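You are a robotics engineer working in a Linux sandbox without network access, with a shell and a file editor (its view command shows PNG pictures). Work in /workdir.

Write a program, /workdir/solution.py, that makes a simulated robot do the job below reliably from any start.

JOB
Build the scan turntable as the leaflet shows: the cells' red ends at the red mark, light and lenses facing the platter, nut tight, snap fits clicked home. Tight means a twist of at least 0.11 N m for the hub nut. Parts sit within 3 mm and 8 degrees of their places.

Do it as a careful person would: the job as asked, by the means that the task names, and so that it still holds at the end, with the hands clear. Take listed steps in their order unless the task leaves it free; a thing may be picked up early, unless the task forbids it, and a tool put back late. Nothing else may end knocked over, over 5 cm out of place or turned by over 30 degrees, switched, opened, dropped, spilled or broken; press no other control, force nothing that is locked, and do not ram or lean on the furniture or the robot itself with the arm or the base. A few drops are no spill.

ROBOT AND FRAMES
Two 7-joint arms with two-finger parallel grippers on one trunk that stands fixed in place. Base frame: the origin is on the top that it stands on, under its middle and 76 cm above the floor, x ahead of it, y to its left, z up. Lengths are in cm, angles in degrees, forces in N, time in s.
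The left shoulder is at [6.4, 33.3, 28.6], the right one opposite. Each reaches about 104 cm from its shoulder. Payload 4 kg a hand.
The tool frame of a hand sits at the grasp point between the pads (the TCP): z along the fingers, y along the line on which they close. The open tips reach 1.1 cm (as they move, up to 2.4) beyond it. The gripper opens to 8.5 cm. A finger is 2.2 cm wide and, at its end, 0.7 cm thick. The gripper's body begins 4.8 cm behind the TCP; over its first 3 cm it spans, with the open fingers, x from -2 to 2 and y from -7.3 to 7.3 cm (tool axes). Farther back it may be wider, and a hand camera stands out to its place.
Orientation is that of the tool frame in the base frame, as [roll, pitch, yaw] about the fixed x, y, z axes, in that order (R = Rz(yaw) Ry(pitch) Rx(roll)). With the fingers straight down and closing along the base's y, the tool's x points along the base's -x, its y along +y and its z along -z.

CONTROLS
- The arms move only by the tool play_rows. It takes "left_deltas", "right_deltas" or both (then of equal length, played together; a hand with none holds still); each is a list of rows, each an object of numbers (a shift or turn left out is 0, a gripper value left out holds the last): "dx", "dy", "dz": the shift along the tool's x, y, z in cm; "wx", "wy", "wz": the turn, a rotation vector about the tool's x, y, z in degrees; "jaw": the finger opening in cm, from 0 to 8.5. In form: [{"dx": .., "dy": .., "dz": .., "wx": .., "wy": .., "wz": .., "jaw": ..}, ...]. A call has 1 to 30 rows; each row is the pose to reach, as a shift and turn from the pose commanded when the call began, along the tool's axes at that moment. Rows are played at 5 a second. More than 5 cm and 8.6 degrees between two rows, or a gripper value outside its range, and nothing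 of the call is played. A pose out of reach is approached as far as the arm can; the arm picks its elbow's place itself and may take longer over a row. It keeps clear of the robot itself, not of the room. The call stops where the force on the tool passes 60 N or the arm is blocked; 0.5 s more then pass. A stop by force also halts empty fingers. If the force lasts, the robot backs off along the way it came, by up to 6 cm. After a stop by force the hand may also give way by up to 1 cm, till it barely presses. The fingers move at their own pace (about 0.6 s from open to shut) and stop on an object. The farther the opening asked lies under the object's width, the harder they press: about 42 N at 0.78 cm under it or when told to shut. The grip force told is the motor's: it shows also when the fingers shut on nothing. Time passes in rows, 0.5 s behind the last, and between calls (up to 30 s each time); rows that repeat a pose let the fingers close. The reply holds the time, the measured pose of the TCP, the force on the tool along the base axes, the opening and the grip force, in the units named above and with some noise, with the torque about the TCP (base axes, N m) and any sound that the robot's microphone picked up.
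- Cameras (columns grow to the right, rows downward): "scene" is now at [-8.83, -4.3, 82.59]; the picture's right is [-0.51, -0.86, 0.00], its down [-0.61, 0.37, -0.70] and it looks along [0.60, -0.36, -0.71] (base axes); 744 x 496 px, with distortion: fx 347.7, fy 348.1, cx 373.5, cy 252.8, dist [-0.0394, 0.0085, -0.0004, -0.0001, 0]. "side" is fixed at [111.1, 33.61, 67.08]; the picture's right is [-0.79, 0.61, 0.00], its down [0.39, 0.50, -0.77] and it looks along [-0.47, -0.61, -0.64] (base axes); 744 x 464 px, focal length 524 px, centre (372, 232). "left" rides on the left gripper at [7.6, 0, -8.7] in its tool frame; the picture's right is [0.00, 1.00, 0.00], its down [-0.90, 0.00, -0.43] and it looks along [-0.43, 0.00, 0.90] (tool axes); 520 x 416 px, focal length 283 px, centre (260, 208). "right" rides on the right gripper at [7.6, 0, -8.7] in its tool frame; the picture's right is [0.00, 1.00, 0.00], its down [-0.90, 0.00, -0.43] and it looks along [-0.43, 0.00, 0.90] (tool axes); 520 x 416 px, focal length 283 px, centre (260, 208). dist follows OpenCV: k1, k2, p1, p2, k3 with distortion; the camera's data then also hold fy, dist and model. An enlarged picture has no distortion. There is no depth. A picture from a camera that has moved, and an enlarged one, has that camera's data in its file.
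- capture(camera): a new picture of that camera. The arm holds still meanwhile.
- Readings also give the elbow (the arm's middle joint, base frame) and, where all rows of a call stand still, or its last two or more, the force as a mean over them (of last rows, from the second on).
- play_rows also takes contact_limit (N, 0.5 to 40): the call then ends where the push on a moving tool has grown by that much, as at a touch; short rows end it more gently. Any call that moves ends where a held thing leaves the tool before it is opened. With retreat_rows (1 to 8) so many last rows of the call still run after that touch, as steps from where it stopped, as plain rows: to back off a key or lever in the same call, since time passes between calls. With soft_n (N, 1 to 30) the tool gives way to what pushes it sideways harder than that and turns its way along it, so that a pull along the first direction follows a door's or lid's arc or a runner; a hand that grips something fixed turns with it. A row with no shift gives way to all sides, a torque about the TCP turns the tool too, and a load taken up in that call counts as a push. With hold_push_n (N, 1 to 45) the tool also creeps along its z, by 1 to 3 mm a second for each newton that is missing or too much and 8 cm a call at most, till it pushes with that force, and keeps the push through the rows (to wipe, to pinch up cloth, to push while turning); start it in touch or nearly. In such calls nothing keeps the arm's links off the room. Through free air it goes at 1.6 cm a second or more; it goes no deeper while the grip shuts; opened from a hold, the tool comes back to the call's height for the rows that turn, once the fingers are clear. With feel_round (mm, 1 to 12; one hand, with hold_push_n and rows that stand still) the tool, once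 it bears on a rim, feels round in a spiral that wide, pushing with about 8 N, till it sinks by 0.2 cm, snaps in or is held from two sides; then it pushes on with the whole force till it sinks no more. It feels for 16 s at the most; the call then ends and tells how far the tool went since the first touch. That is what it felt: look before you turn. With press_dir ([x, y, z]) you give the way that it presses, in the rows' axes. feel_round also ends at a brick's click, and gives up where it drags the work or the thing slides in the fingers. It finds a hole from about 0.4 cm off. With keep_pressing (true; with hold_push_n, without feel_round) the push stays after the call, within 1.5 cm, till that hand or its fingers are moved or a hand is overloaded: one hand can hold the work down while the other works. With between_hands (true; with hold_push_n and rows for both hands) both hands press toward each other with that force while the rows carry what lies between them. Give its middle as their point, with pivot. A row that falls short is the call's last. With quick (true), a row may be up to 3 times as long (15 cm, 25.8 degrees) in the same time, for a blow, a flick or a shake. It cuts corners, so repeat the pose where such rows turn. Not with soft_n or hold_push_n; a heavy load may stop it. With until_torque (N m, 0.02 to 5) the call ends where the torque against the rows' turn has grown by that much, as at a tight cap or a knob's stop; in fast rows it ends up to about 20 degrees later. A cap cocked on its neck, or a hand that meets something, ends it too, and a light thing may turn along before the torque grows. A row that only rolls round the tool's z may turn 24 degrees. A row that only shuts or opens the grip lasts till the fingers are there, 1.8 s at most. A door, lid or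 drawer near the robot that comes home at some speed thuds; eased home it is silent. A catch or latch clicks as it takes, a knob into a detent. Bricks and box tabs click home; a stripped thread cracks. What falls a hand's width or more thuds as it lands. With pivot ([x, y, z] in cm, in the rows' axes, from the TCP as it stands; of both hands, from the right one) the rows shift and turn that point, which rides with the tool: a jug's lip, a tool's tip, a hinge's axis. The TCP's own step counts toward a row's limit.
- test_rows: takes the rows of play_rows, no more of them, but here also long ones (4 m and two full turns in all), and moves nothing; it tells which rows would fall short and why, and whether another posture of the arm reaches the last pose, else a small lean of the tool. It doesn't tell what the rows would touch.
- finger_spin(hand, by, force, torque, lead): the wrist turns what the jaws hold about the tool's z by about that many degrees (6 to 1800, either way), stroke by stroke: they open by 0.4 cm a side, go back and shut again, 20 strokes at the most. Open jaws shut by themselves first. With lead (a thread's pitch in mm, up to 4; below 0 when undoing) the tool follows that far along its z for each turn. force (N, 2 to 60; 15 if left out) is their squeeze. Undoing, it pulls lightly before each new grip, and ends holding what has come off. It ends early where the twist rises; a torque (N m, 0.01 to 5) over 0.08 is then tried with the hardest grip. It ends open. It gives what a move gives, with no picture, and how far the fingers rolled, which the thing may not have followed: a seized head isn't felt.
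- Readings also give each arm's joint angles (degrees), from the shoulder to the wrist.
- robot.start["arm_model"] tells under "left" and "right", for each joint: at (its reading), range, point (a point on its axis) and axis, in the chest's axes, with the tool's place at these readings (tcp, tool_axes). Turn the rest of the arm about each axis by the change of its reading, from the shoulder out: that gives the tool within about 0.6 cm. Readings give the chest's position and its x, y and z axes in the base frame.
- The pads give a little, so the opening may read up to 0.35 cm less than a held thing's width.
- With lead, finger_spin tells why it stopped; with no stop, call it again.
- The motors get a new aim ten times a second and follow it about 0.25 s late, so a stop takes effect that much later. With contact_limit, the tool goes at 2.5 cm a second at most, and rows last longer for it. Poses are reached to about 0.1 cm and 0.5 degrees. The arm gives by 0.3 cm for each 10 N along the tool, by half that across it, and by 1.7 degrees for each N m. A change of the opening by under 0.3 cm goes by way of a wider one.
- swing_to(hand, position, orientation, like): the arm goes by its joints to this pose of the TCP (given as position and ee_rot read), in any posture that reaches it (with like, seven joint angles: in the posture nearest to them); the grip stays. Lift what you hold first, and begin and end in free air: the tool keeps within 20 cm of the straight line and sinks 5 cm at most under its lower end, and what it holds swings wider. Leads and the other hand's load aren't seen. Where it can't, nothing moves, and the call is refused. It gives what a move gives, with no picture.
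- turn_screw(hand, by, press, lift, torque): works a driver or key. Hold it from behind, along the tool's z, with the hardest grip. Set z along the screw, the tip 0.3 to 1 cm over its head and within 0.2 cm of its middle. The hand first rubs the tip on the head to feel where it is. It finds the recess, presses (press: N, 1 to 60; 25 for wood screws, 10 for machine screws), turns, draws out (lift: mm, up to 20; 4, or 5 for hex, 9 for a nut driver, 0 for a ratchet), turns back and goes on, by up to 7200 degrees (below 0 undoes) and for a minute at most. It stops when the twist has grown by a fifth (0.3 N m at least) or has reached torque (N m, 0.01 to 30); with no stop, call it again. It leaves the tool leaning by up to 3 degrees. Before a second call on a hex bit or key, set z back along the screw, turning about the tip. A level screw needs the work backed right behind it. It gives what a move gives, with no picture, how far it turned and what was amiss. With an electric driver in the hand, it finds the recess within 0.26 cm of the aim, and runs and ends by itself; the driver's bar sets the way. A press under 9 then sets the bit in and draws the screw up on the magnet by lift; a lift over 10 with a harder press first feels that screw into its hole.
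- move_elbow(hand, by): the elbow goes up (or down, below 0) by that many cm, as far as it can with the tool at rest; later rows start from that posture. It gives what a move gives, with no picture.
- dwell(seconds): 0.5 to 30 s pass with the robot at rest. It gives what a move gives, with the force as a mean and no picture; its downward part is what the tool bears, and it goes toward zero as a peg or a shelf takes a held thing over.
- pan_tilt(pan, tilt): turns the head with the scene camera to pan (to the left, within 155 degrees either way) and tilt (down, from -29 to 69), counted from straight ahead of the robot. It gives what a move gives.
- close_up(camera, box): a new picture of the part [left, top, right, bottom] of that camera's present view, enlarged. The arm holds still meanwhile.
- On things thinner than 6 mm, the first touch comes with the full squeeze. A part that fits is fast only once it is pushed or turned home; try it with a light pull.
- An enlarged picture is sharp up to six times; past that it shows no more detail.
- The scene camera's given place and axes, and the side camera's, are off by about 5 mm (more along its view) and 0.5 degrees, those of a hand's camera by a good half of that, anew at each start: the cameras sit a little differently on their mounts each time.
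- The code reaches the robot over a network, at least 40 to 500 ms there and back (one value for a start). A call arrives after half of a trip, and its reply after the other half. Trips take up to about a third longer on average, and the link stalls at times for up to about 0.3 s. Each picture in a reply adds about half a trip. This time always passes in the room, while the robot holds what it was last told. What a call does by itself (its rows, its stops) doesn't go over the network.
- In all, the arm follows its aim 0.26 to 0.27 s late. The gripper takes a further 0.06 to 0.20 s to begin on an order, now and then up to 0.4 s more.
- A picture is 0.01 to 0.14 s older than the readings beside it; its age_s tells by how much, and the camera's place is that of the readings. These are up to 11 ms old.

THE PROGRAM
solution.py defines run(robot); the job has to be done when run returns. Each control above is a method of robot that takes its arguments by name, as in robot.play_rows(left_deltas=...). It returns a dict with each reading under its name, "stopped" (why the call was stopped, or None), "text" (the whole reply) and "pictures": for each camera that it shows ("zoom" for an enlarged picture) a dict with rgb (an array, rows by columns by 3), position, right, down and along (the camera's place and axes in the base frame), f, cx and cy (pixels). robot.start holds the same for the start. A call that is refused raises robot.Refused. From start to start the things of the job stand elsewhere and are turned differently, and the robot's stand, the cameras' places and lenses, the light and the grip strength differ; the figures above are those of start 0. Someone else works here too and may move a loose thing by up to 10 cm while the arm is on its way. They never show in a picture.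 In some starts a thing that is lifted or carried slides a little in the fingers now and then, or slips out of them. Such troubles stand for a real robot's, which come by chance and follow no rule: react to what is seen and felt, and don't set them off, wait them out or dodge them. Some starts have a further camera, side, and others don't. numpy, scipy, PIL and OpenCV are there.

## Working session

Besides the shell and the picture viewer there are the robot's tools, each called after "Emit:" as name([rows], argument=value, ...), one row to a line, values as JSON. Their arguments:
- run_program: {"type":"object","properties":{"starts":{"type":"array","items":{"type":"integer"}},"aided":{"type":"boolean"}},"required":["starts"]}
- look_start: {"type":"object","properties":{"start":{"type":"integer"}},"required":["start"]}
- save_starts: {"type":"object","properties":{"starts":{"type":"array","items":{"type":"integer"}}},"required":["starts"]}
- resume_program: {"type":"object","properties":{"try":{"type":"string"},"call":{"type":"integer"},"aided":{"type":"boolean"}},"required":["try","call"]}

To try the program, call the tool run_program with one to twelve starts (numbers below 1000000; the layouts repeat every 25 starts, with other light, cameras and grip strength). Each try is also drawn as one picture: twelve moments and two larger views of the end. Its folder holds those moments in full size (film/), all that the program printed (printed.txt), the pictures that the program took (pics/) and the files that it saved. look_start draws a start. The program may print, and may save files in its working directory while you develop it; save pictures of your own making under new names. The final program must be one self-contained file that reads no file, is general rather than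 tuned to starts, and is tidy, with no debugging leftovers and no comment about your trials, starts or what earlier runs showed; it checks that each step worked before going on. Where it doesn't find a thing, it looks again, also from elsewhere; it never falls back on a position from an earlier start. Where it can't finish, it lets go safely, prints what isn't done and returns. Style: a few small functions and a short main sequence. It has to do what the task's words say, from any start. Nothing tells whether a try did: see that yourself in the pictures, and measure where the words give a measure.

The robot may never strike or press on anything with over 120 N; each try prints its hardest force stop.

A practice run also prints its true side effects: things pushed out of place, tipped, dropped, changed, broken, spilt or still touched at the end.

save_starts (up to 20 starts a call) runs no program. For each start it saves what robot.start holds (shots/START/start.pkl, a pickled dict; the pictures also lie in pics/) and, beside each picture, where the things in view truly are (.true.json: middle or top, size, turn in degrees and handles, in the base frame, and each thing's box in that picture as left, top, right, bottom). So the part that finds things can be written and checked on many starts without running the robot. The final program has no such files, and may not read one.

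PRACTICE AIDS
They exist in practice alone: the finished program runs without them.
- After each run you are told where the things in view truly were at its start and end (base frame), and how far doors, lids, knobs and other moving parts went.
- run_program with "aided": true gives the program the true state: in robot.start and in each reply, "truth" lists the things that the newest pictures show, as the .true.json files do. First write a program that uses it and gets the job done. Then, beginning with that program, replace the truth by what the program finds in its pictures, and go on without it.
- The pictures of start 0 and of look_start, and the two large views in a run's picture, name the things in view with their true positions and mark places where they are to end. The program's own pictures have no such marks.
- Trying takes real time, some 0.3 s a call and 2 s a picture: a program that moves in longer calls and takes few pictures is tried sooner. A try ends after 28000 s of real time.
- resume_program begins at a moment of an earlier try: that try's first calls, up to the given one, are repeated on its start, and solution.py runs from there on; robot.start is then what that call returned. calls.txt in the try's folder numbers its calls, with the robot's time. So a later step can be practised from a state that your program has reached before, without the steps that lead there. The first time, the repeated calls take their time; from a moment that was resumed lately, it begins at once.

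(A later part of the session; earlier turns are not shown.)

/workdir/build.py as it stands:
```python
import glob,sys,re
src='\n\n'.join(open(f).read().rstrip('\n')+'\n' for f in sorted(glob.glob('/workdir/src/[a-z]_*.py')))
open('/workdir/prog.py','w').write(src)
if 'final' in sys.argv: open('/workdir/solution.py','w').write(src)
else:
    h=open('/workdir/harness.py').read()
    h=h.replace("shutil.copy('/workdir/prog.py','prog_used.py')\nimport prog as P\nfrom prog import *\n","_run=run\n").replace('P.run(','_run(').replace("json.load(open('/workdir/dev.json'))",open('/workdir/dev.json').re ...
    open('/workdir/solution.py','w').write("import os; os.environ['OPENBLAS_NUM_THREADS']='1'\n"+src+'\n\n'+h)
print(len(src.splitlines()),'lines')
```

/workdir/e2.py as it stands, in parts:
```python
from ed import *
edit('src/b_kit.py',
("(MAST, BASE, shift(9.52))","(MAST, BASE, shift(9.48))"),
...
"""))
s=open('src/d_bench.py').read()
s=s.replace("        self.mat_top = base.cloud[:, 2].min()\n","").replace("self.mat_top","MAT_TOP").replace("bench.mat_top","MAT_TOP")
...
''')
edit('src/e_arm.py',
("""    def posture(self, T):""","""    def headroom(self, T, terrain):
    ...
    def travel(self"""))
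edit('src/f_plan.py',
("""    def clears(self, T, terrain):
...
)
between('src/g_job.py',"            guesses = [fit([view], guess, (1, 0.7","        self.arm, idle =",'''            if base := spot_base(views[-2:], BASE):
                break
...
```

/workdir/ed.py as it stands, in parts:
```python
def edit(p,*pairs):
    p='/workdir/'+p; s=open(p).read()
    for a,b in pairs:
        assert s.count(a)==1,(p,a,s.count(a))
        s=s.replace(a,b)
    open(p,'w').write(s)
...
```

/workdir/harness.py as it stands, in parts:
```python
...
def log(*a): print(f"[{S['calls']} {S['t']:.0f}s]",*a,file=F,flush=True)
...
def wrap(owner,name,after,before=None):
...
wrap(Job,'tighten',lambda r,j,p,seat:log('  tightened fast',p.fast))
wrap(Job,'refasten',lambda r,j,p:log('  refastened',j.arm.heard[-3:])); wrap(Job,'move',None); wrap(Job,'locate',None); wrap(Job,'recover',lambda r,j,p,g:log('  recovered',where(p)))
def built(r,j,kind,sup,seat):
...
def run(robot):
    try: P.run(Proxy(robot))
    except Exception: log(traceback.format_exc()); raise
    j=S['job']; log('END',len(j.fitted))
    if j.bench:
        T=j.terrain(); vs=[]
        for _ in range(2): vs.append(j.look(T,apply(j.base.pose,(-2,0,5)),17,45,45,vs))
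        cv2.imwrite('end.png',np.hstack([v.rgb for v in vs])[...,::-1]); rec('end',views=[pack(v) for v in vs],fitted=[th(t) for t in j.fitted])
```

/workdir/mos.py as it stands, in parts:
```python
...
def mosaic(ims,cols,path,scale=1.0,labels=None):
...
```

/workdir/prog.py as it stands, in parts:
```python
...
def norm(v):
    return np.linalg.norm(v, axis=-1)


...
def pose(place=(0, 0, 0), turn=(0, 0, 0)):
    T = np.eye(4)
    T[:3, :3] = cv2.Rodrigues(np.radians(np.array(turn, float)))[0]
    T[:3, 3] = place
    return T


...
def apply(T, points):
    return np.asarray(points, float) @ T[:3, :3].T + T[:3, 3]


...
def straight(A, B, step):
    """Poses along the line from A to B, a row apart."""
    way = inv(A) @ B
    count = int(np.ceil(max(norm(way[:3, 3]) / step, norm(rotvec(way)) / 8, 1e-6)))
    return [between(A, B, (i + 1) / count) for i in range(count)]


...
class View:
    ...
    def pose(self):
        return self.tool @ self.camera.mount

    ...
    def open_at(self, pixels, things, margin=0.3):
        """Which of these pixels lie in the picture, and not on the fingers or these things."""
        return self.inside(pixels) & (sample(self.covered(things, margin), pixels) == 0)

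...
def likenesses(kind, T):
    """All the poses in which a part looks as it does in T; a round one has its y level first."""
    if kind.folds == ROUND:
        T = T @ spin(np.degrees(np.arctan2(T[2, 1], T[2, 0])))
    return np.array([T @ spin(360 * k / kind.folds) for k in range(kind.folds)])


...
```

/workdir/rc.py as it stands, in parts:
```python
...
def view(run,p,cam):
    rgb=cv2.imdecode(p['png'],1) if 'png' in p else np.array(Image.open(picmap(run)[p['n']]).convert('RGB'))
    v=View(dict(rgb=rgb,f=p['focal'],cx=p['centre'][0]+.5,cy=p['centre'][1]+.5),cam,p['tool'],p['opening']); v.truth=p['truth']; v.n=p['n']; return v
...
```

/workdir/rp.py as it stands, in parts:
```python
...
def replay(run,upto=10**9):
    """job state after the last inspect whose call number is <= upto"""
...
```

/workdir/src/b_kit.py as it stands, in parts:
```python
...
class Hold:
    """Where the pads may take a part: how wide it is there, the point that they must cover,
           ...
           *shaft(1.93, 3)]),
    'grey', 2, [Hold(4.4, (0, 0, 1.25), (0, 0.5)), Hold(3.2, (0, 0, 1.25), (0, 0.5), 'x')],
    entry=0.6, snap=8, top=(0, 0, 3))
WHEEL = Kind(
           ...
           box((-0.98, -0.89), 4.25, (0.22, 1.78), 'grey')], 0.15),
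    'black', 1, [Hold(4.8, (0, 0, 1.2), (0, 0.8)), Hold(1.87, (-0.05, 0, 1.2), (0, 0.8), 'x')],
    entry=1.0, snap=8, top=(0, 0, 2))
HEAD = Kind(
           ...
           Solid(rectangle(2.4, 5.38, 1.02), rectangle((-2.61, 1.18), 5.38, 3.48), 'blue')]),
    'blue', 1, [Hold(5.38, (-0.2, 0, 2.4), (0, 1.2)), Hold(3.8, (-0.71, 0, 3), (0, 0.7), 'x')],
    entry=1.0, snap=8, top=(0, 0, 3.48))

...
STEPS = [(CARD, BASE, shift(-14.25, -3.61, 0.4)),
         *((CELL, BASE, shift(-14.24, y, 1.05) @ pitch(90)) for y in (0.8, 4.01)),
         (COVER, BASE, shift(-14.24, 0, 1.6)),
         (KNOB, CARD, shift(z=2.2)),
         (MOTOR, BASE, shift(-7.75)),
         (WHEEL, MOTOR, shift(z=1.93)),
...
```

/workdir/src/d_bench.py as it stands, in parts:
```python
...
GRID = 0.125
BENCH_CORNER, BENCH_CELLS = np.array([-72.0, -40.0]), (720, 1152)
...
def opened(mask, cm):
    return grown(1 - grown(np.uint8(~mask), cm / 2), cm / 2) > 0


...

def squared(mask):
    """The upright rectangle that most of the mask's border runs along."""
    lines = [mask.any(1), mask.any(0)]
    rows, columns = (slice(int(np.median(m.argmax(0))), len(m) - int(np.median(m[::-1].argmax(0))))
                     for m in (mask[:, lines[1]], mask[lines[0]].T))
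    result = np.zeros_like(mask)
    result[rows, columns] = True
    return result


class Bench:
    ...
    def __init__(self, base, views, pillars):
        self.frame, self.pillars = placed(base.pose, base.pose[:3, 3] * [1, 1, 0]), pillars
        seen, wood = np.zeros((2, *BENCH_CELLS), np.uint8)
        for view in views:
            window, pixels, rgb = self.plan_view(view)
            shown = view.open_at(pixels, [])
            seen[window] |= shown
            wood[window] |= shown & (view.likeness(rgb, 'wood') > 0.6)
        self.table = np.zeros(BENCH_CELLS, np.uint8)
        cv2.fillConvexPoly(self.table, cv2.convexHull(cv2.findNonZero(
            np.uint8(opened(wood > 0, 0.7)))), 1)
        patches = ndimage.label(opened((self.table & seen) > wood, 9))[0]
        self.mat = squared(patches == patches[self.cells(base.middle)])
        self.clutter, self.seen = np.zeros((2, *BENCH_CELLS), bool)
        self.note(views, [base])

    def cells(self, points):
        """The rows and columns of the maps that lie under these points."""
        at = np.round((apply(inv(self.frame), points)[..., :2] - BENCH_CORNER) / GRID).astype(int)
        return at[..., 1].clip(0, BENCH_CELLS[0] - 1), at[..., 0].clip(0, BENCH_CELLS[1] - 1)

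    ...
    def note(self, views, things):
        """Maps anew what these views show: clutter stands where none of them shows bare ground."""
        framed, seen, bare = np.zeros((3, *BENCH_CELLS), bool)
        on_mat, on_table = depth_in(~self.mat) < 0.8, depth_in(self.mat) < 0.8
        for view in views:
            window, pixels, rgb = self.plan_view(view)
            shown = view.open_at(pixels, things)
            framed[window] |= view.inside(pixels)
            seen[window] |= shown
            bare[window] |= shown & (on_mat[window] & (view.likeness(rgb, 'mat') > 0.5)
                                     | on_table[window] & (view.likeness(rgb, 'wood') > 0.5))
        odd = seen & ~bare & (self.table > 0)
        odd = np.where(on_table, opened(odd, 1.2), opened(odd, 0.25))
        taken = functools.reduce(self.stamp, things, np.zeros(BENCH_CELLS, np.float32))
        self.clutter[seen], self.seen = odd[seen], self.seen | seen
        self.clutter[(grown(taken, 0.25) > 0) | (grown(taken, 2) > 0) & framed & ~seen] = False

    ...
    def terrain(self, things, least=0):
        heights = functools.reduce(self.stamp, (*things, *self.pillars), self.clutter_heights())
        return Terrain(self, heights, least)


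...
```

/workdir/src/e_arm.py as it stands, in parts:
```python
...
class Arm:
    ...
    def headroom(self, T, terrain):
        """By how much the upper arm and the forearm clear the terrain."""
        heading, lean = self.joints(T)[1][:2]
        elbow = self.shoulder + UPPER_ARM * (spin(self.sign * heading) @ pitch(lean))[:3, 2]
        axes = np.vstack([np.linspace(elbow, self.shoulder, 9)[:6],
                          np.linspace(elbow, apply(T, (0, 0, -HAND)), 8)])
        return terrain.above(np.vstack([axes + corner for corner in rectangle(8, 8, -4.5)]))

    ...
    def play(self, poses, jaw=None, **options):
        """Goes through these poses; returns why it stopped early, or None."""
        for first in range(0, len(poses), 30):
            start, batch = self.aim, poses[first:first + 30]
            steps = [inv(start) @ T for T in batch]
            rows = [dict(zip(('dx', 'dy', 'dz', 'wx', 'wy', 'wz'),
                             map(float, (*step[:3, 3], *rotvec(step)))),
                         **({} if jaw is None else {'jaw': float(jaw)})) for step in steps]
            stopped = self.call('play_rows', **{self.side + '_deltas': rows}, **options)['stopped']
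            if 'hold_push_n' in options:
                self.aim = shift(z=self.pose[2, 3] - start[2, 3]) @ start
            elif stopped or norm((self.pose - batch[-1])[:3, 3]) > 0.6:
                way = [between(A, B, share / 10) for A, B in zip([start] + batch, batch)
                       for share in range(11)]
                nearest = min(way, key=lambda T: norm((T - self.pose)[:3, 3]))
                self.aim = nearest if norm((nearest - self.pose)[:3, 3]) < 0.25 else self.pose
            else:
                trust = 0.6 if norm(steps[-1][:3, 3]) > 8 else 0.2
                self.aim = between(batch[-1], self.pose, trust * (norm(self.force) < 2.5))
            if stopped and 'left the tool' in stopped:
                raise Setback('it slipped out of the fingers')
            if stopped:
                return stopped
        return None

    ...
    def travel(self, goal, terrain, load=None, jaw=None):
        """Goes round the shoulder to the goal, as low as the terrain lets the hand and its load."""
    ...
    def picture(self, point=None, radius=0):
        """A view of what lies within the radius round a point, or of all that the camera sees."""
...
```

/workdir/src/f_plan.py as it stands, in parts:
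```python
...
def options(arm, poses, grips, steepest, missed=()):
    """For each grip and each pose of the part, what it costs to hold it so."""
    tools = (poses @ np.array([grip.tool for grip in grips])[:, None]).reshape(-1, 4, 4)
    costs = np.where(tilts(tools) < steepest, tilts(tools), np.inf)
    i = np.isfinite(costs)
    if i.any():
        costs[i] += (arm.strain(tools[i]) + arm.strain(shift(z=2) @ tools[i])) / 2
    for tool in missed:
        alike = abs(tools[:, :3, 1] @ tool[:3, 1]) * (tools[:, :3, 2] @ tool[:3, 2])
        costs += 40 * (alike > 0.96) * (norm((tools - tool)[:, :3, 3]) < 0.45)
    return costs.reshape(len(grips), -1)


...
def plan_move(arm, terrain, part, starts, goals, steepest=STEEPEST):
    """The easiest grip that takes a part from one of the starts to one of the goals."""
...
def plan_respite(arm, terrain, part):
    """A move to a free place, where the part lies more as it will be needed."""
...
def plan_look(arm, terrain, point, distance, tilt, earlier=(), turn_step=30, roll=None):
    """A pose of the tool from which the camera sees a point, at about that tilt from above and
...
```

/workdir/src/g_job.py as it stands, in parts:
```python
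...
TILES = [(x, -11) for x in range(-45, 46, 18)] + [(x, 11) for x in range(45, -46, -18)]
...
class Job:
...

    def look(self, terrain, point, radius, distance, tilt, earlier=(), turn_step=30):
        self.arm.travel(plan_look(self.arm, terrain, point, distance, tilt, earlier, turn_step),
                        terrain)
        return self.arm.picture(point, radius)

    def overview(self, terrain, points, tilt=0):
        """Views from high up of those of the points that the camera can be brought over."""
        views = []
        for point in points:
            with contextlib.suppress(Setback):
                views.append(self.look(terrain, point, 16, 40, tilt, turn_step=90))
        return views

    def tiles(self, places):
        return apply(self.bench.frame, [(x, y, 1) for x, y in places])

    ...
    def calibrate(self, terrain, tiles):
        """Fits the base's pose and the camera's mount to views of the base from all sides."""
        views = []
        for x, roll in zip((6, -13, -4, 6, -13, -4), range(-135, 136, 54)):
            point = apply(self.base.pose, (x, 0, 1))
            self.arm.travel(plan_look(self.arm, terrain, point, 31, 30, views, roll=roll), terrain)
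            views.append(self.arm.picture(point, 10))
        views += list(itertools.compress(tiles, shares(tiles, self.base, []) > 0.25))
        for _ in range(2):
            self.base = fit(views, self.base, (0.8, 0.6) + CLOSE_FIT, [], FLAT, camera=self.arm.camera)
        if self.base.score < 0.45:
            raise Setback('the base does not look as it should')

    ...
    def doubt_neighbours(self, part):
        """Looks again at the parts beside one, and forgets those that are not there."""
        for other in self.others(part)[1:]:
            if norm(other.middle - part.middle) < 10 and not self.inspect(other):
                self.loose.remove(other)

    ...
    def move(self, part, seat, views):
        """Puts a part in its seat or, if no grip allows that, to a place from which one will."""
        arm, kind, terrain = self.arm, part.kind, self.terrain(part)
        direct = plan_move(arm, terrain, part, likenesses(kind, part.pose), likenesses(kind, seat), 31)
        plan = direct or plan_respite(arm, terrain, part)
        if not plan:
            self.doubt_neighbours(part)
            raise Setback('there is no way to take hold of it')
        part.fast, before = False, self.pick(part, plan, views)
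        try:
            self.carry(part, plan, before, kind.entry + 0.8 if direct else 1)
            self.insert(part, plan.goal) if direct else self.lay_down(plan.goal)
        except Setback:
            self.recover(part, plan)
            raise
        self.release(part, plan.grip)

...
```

View /workdir/tmp.png

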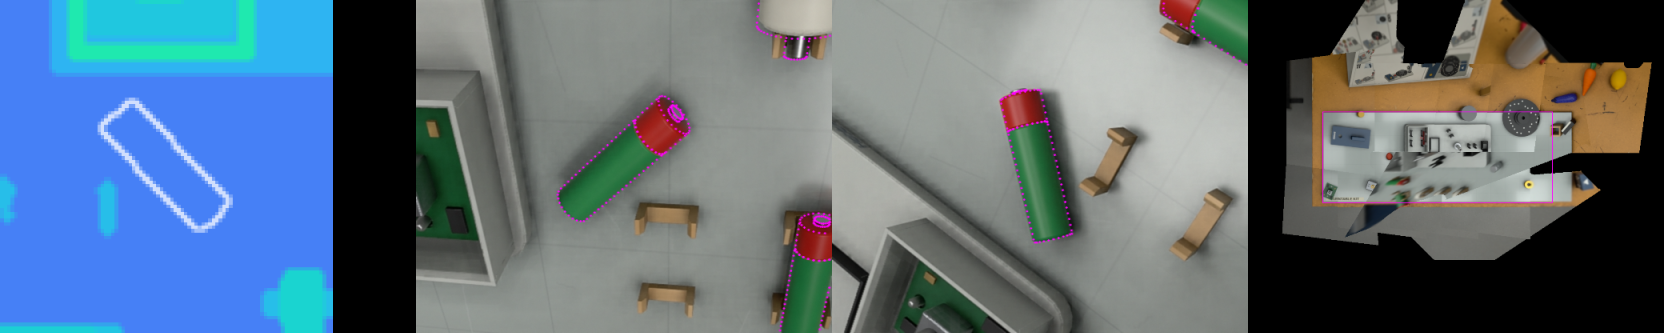

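```bash
cd /workdir && cat > e3.py <<'E'
from ed import *
edit('src/e_arm.py',
("""        for first in range(0, len(poses), 30):
            start, batch = self.aim, poses[first:first + 30]
""","""        while poses:
            start, poses = self.aim, straight(self.aim, poses[0], 4.9) + poses[1:]
            batch, poses = poses[:30], poses[30:]
"""),
("np.linspace(elbow, self.shoulder, 9)[:6]","np.linspace(elbow, self.shoulder, 9)[:5]"))
edit('src/d_bench.py',
("""        self.table = np.zeros(BENCH_CELLS, np.uint8)
        cv2.fillConvexPoly(self.table, cv2.convexHull(cv2.findNonZero(
            np.uint8(opened(wood > 0, 0.7)))), 1)
        patches = ndimage.label(opened((self.table & seen) > wood, 9))[0]
        self.mat = squared(patches == patches[self.cells(base.middle)])
""","""        self.table = hull(opened(wood > 0, 0.7))
        patches = ndimage.label(opened((self.table & seen) > wood, 9))[0]
        patch = patches == patches[self.cells(base.middle)]
        self.mat = squared(patch | (hull(patch) > seen))
"""),
("def squared(",'''def hull(mask):
    outline = cv2.convexHull(cv2.findNonZero(np.uint8(mask)))
    return cv2.fillConvexPoly(np.zeros(mask.shape, np.uint8), outline, 1)


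def squared('''),
("            shown = view.open_at(pixels, things)\n","            shown = view.open_at(pixels, things + self.pillars)\n"))
edit('src/f_plan.py',
("        costs += 40 * (alike > 0.96) * (norm((tools - tool)[:, :3, 3]) < 0.45)\n","        costs[(alike > 0.9) & (norm((tools - tool)[:, :3, 3]) < 0.9)] = np.inf\n"))
edit('src/g_job.py',
("            self.doubt_neighbours(part)\n","            part.missed = ()\n            self.doubt_neighbours(part)\n"),
("""            self.arm.travel(plan_look(self.arm, terrain, point, 31, 30, views, roll=roll), terrain)
            views.append(self.arm.picture(point, 10))
""","""            with contextlib.suppress(Setback):
                views.append(self.look(terrain, point, 10, 31, 30, views, roll=roll))
"""),
("""    def look(self, terrain, point, radius, distance, tilt, earlier=(), turn_step=30):
        self.arm.travel(plan_look(self.arm, terrain, point, distance, tilt, earlier, turn_step),
                        terrain)
""","""    def look(self, terrain, point, radius, *outlook, **wishes):
        self.arm.travel(plan_look(self.arm, terrain, point, *outlook, **wishes), terrain)
"""))
edit('src/b_kit.py',
("[Hold(4.4, (0, 0, 1.25), (0, 0.5)), Hold(3.2, (0, 0, 1.25), (0, 0.5), 'x')],","[Hold(4.4, (0, 0, 1.25), (0, 0.5)),\n                *(Hold(3.2, (0, y, 1.25), (0, 0.5), 'x') for y in (0, -1, 1))],"),
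("[Hold(4.8, (0, 0, 1.2), (0, 0.8)), Hold(1.87, (-0.05, 0, 1.2), (0, 0.8), 'x')],","[Hold(4.8, (0, 0, 1.2), (0, 0.8)),\n                 *(Hold(1.87, (-0.05, y, 1.2), (0, 0.8), 'x') for y in (0, -1.4, 1.4))],"),
("[Hold(5.38, (-0.2, 0, 2.4), (0, 1.2)), Hold(3.8, (-0.71, 0, 3), (0, 0.7), 'x')],","[Hold(5.38, (-0.2, 0, 2.4), (0, 1.2)),\n                *(Hold(3.8, (-0.71, y, 3), (0, 0.7), 'x') for y in (0, -1.4, 1.4))],"))
edit('harness.py',("""        T=j.terrain(); vs=[]
        for _ in range(2): vs.append(j.look(T,apply(j.base.pose,(-2,0,5)),17,45,45,vs))
        cv2.imwrite""","""      with contextlib.suppress(Setback):
        T=j.terrain(); vs=[]
        for _ in range(2): vs.append(j.look(T,apply(j.base.pose,(-2,0,5)),17,45,45,vs))
        cv2.imwrite"""),
("wrap(Job,'move',None)","wrap(Job,'grasp',None); wrap(Job,'release',lambda r,j,p,g:None,lambda j,p,g:j.held is None and log('  release empty: opening',j.arm.opening,'z',j.arm.pose[2,3].round(2))); wrap(Job,'move',None)"))
E
python e3.py && python build.py && python - <<'E'
from rp import *
ims=[]
for run in ('027_start12','027_start0','026_start14','026_start22'):
    j,p=replay(run,300); r,c=np.nonzero(j.bench.mat); print(run,BENCH_CORNER+GRID*np.array([c.max(),r.max()]))
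    T=j.terrain(); im=cv2.applyColorMap(np.uint8(np.sqrt(T.narrow/36).clip(0,1)*255),cv2.COLORMAP_TURBO)[...,::-1].copy(); im[~j.bench.seen]//=2; ims.append(im[::-1])
    T=j.bench.terrain([],15); n=0
    for pt in j.tiles(TILES):
        try: plan_look(j.arm,T,pt,40,0,turn_step=90); n+=1
        except Setback: pass
    print(n,'tiles')
mosaic(ims,2,'tmp.png',0.5)
j,p=replay('027_start12'); pl=plan_move(j.arm,j.terrain(p),p,likenesses(p.kind,p.pose),likenesses(p.kind,j.base.pose@j.fitted[-1].pose@STEPS[-2][2]),31); print(pl and pl.grip); pl=plan_respite(j.arm,j.terrain(p),p); print(pl and pl.grip)
E
```

```text
1786 lines
027_start12 [33.12 11.  ]
11 tiles
027_start0 [39.88 11.  ]
12 tiles
026_start14 [39.88 11.  ]
12 tiles
026_start22 [40. 11.]
12 tiles
None
None
```

View /workdir/tmp.png

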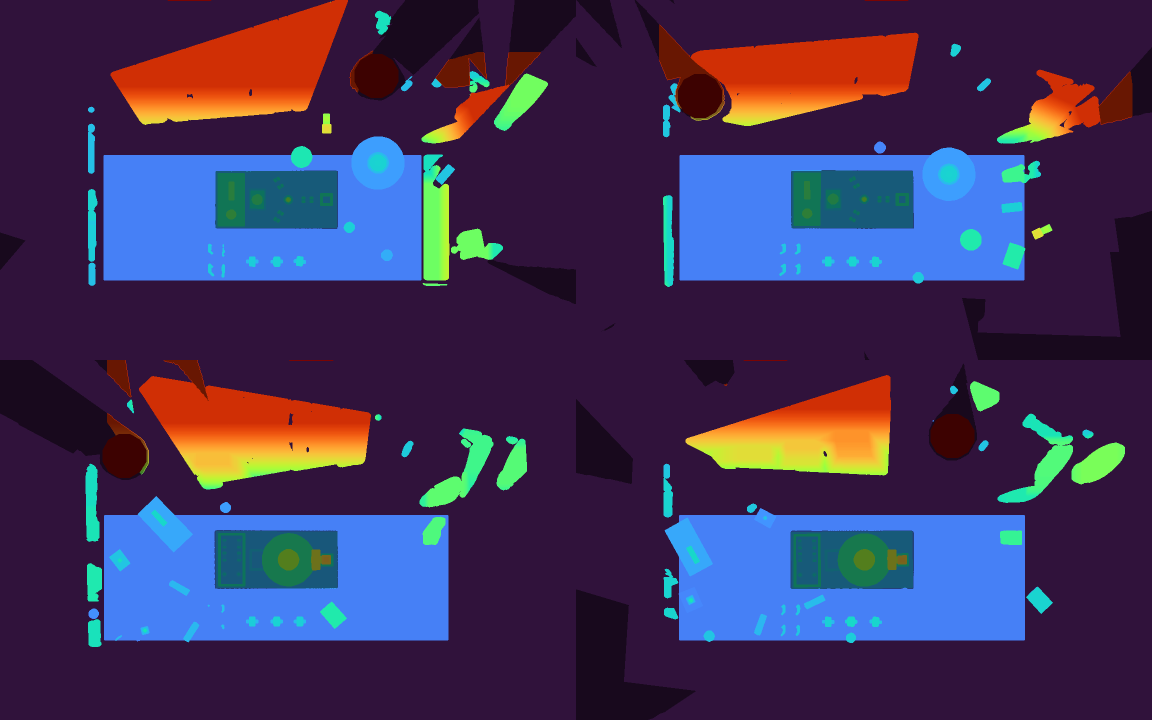

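```bash
cd /workdir; ls; wc -l src/*.py; cat dev.json
```

```text
C2.pkl
__pycache__
arm0.py
basefit.pkl
basefit2.pkl
build.py
collect.py
data
dev.json
df.py
dimfit.py
dv.py
e1.py
e2.py
e3.py
ed.py
geo.py
h1.py
h2.py
h3.py
h4.py
harness.py
lg.sh
lib.py
mos.py
o1.txt
o2.txt
phys1.py
phys2.py
phys3.py
phys4.py
pics
prog.py
prog_027.py
rc.py
rp.py
runs
shots
solution.py
src
start0
t1.py
t10.py
t11.py
t2.py
t3.py
t4.py
t5.py
t6.py
t7.py
t8.py
t9.py
tab.py
tab2.py
tmp.png
  230 src/a_geometry.py
  196 src/b_kit.py
  357 src/c_vision.py
  236 src/d_bench.py
  183 src/e_arm.py
  194 src/f_plan.py
  378 src/g_job.py
 1774 total
{}
```

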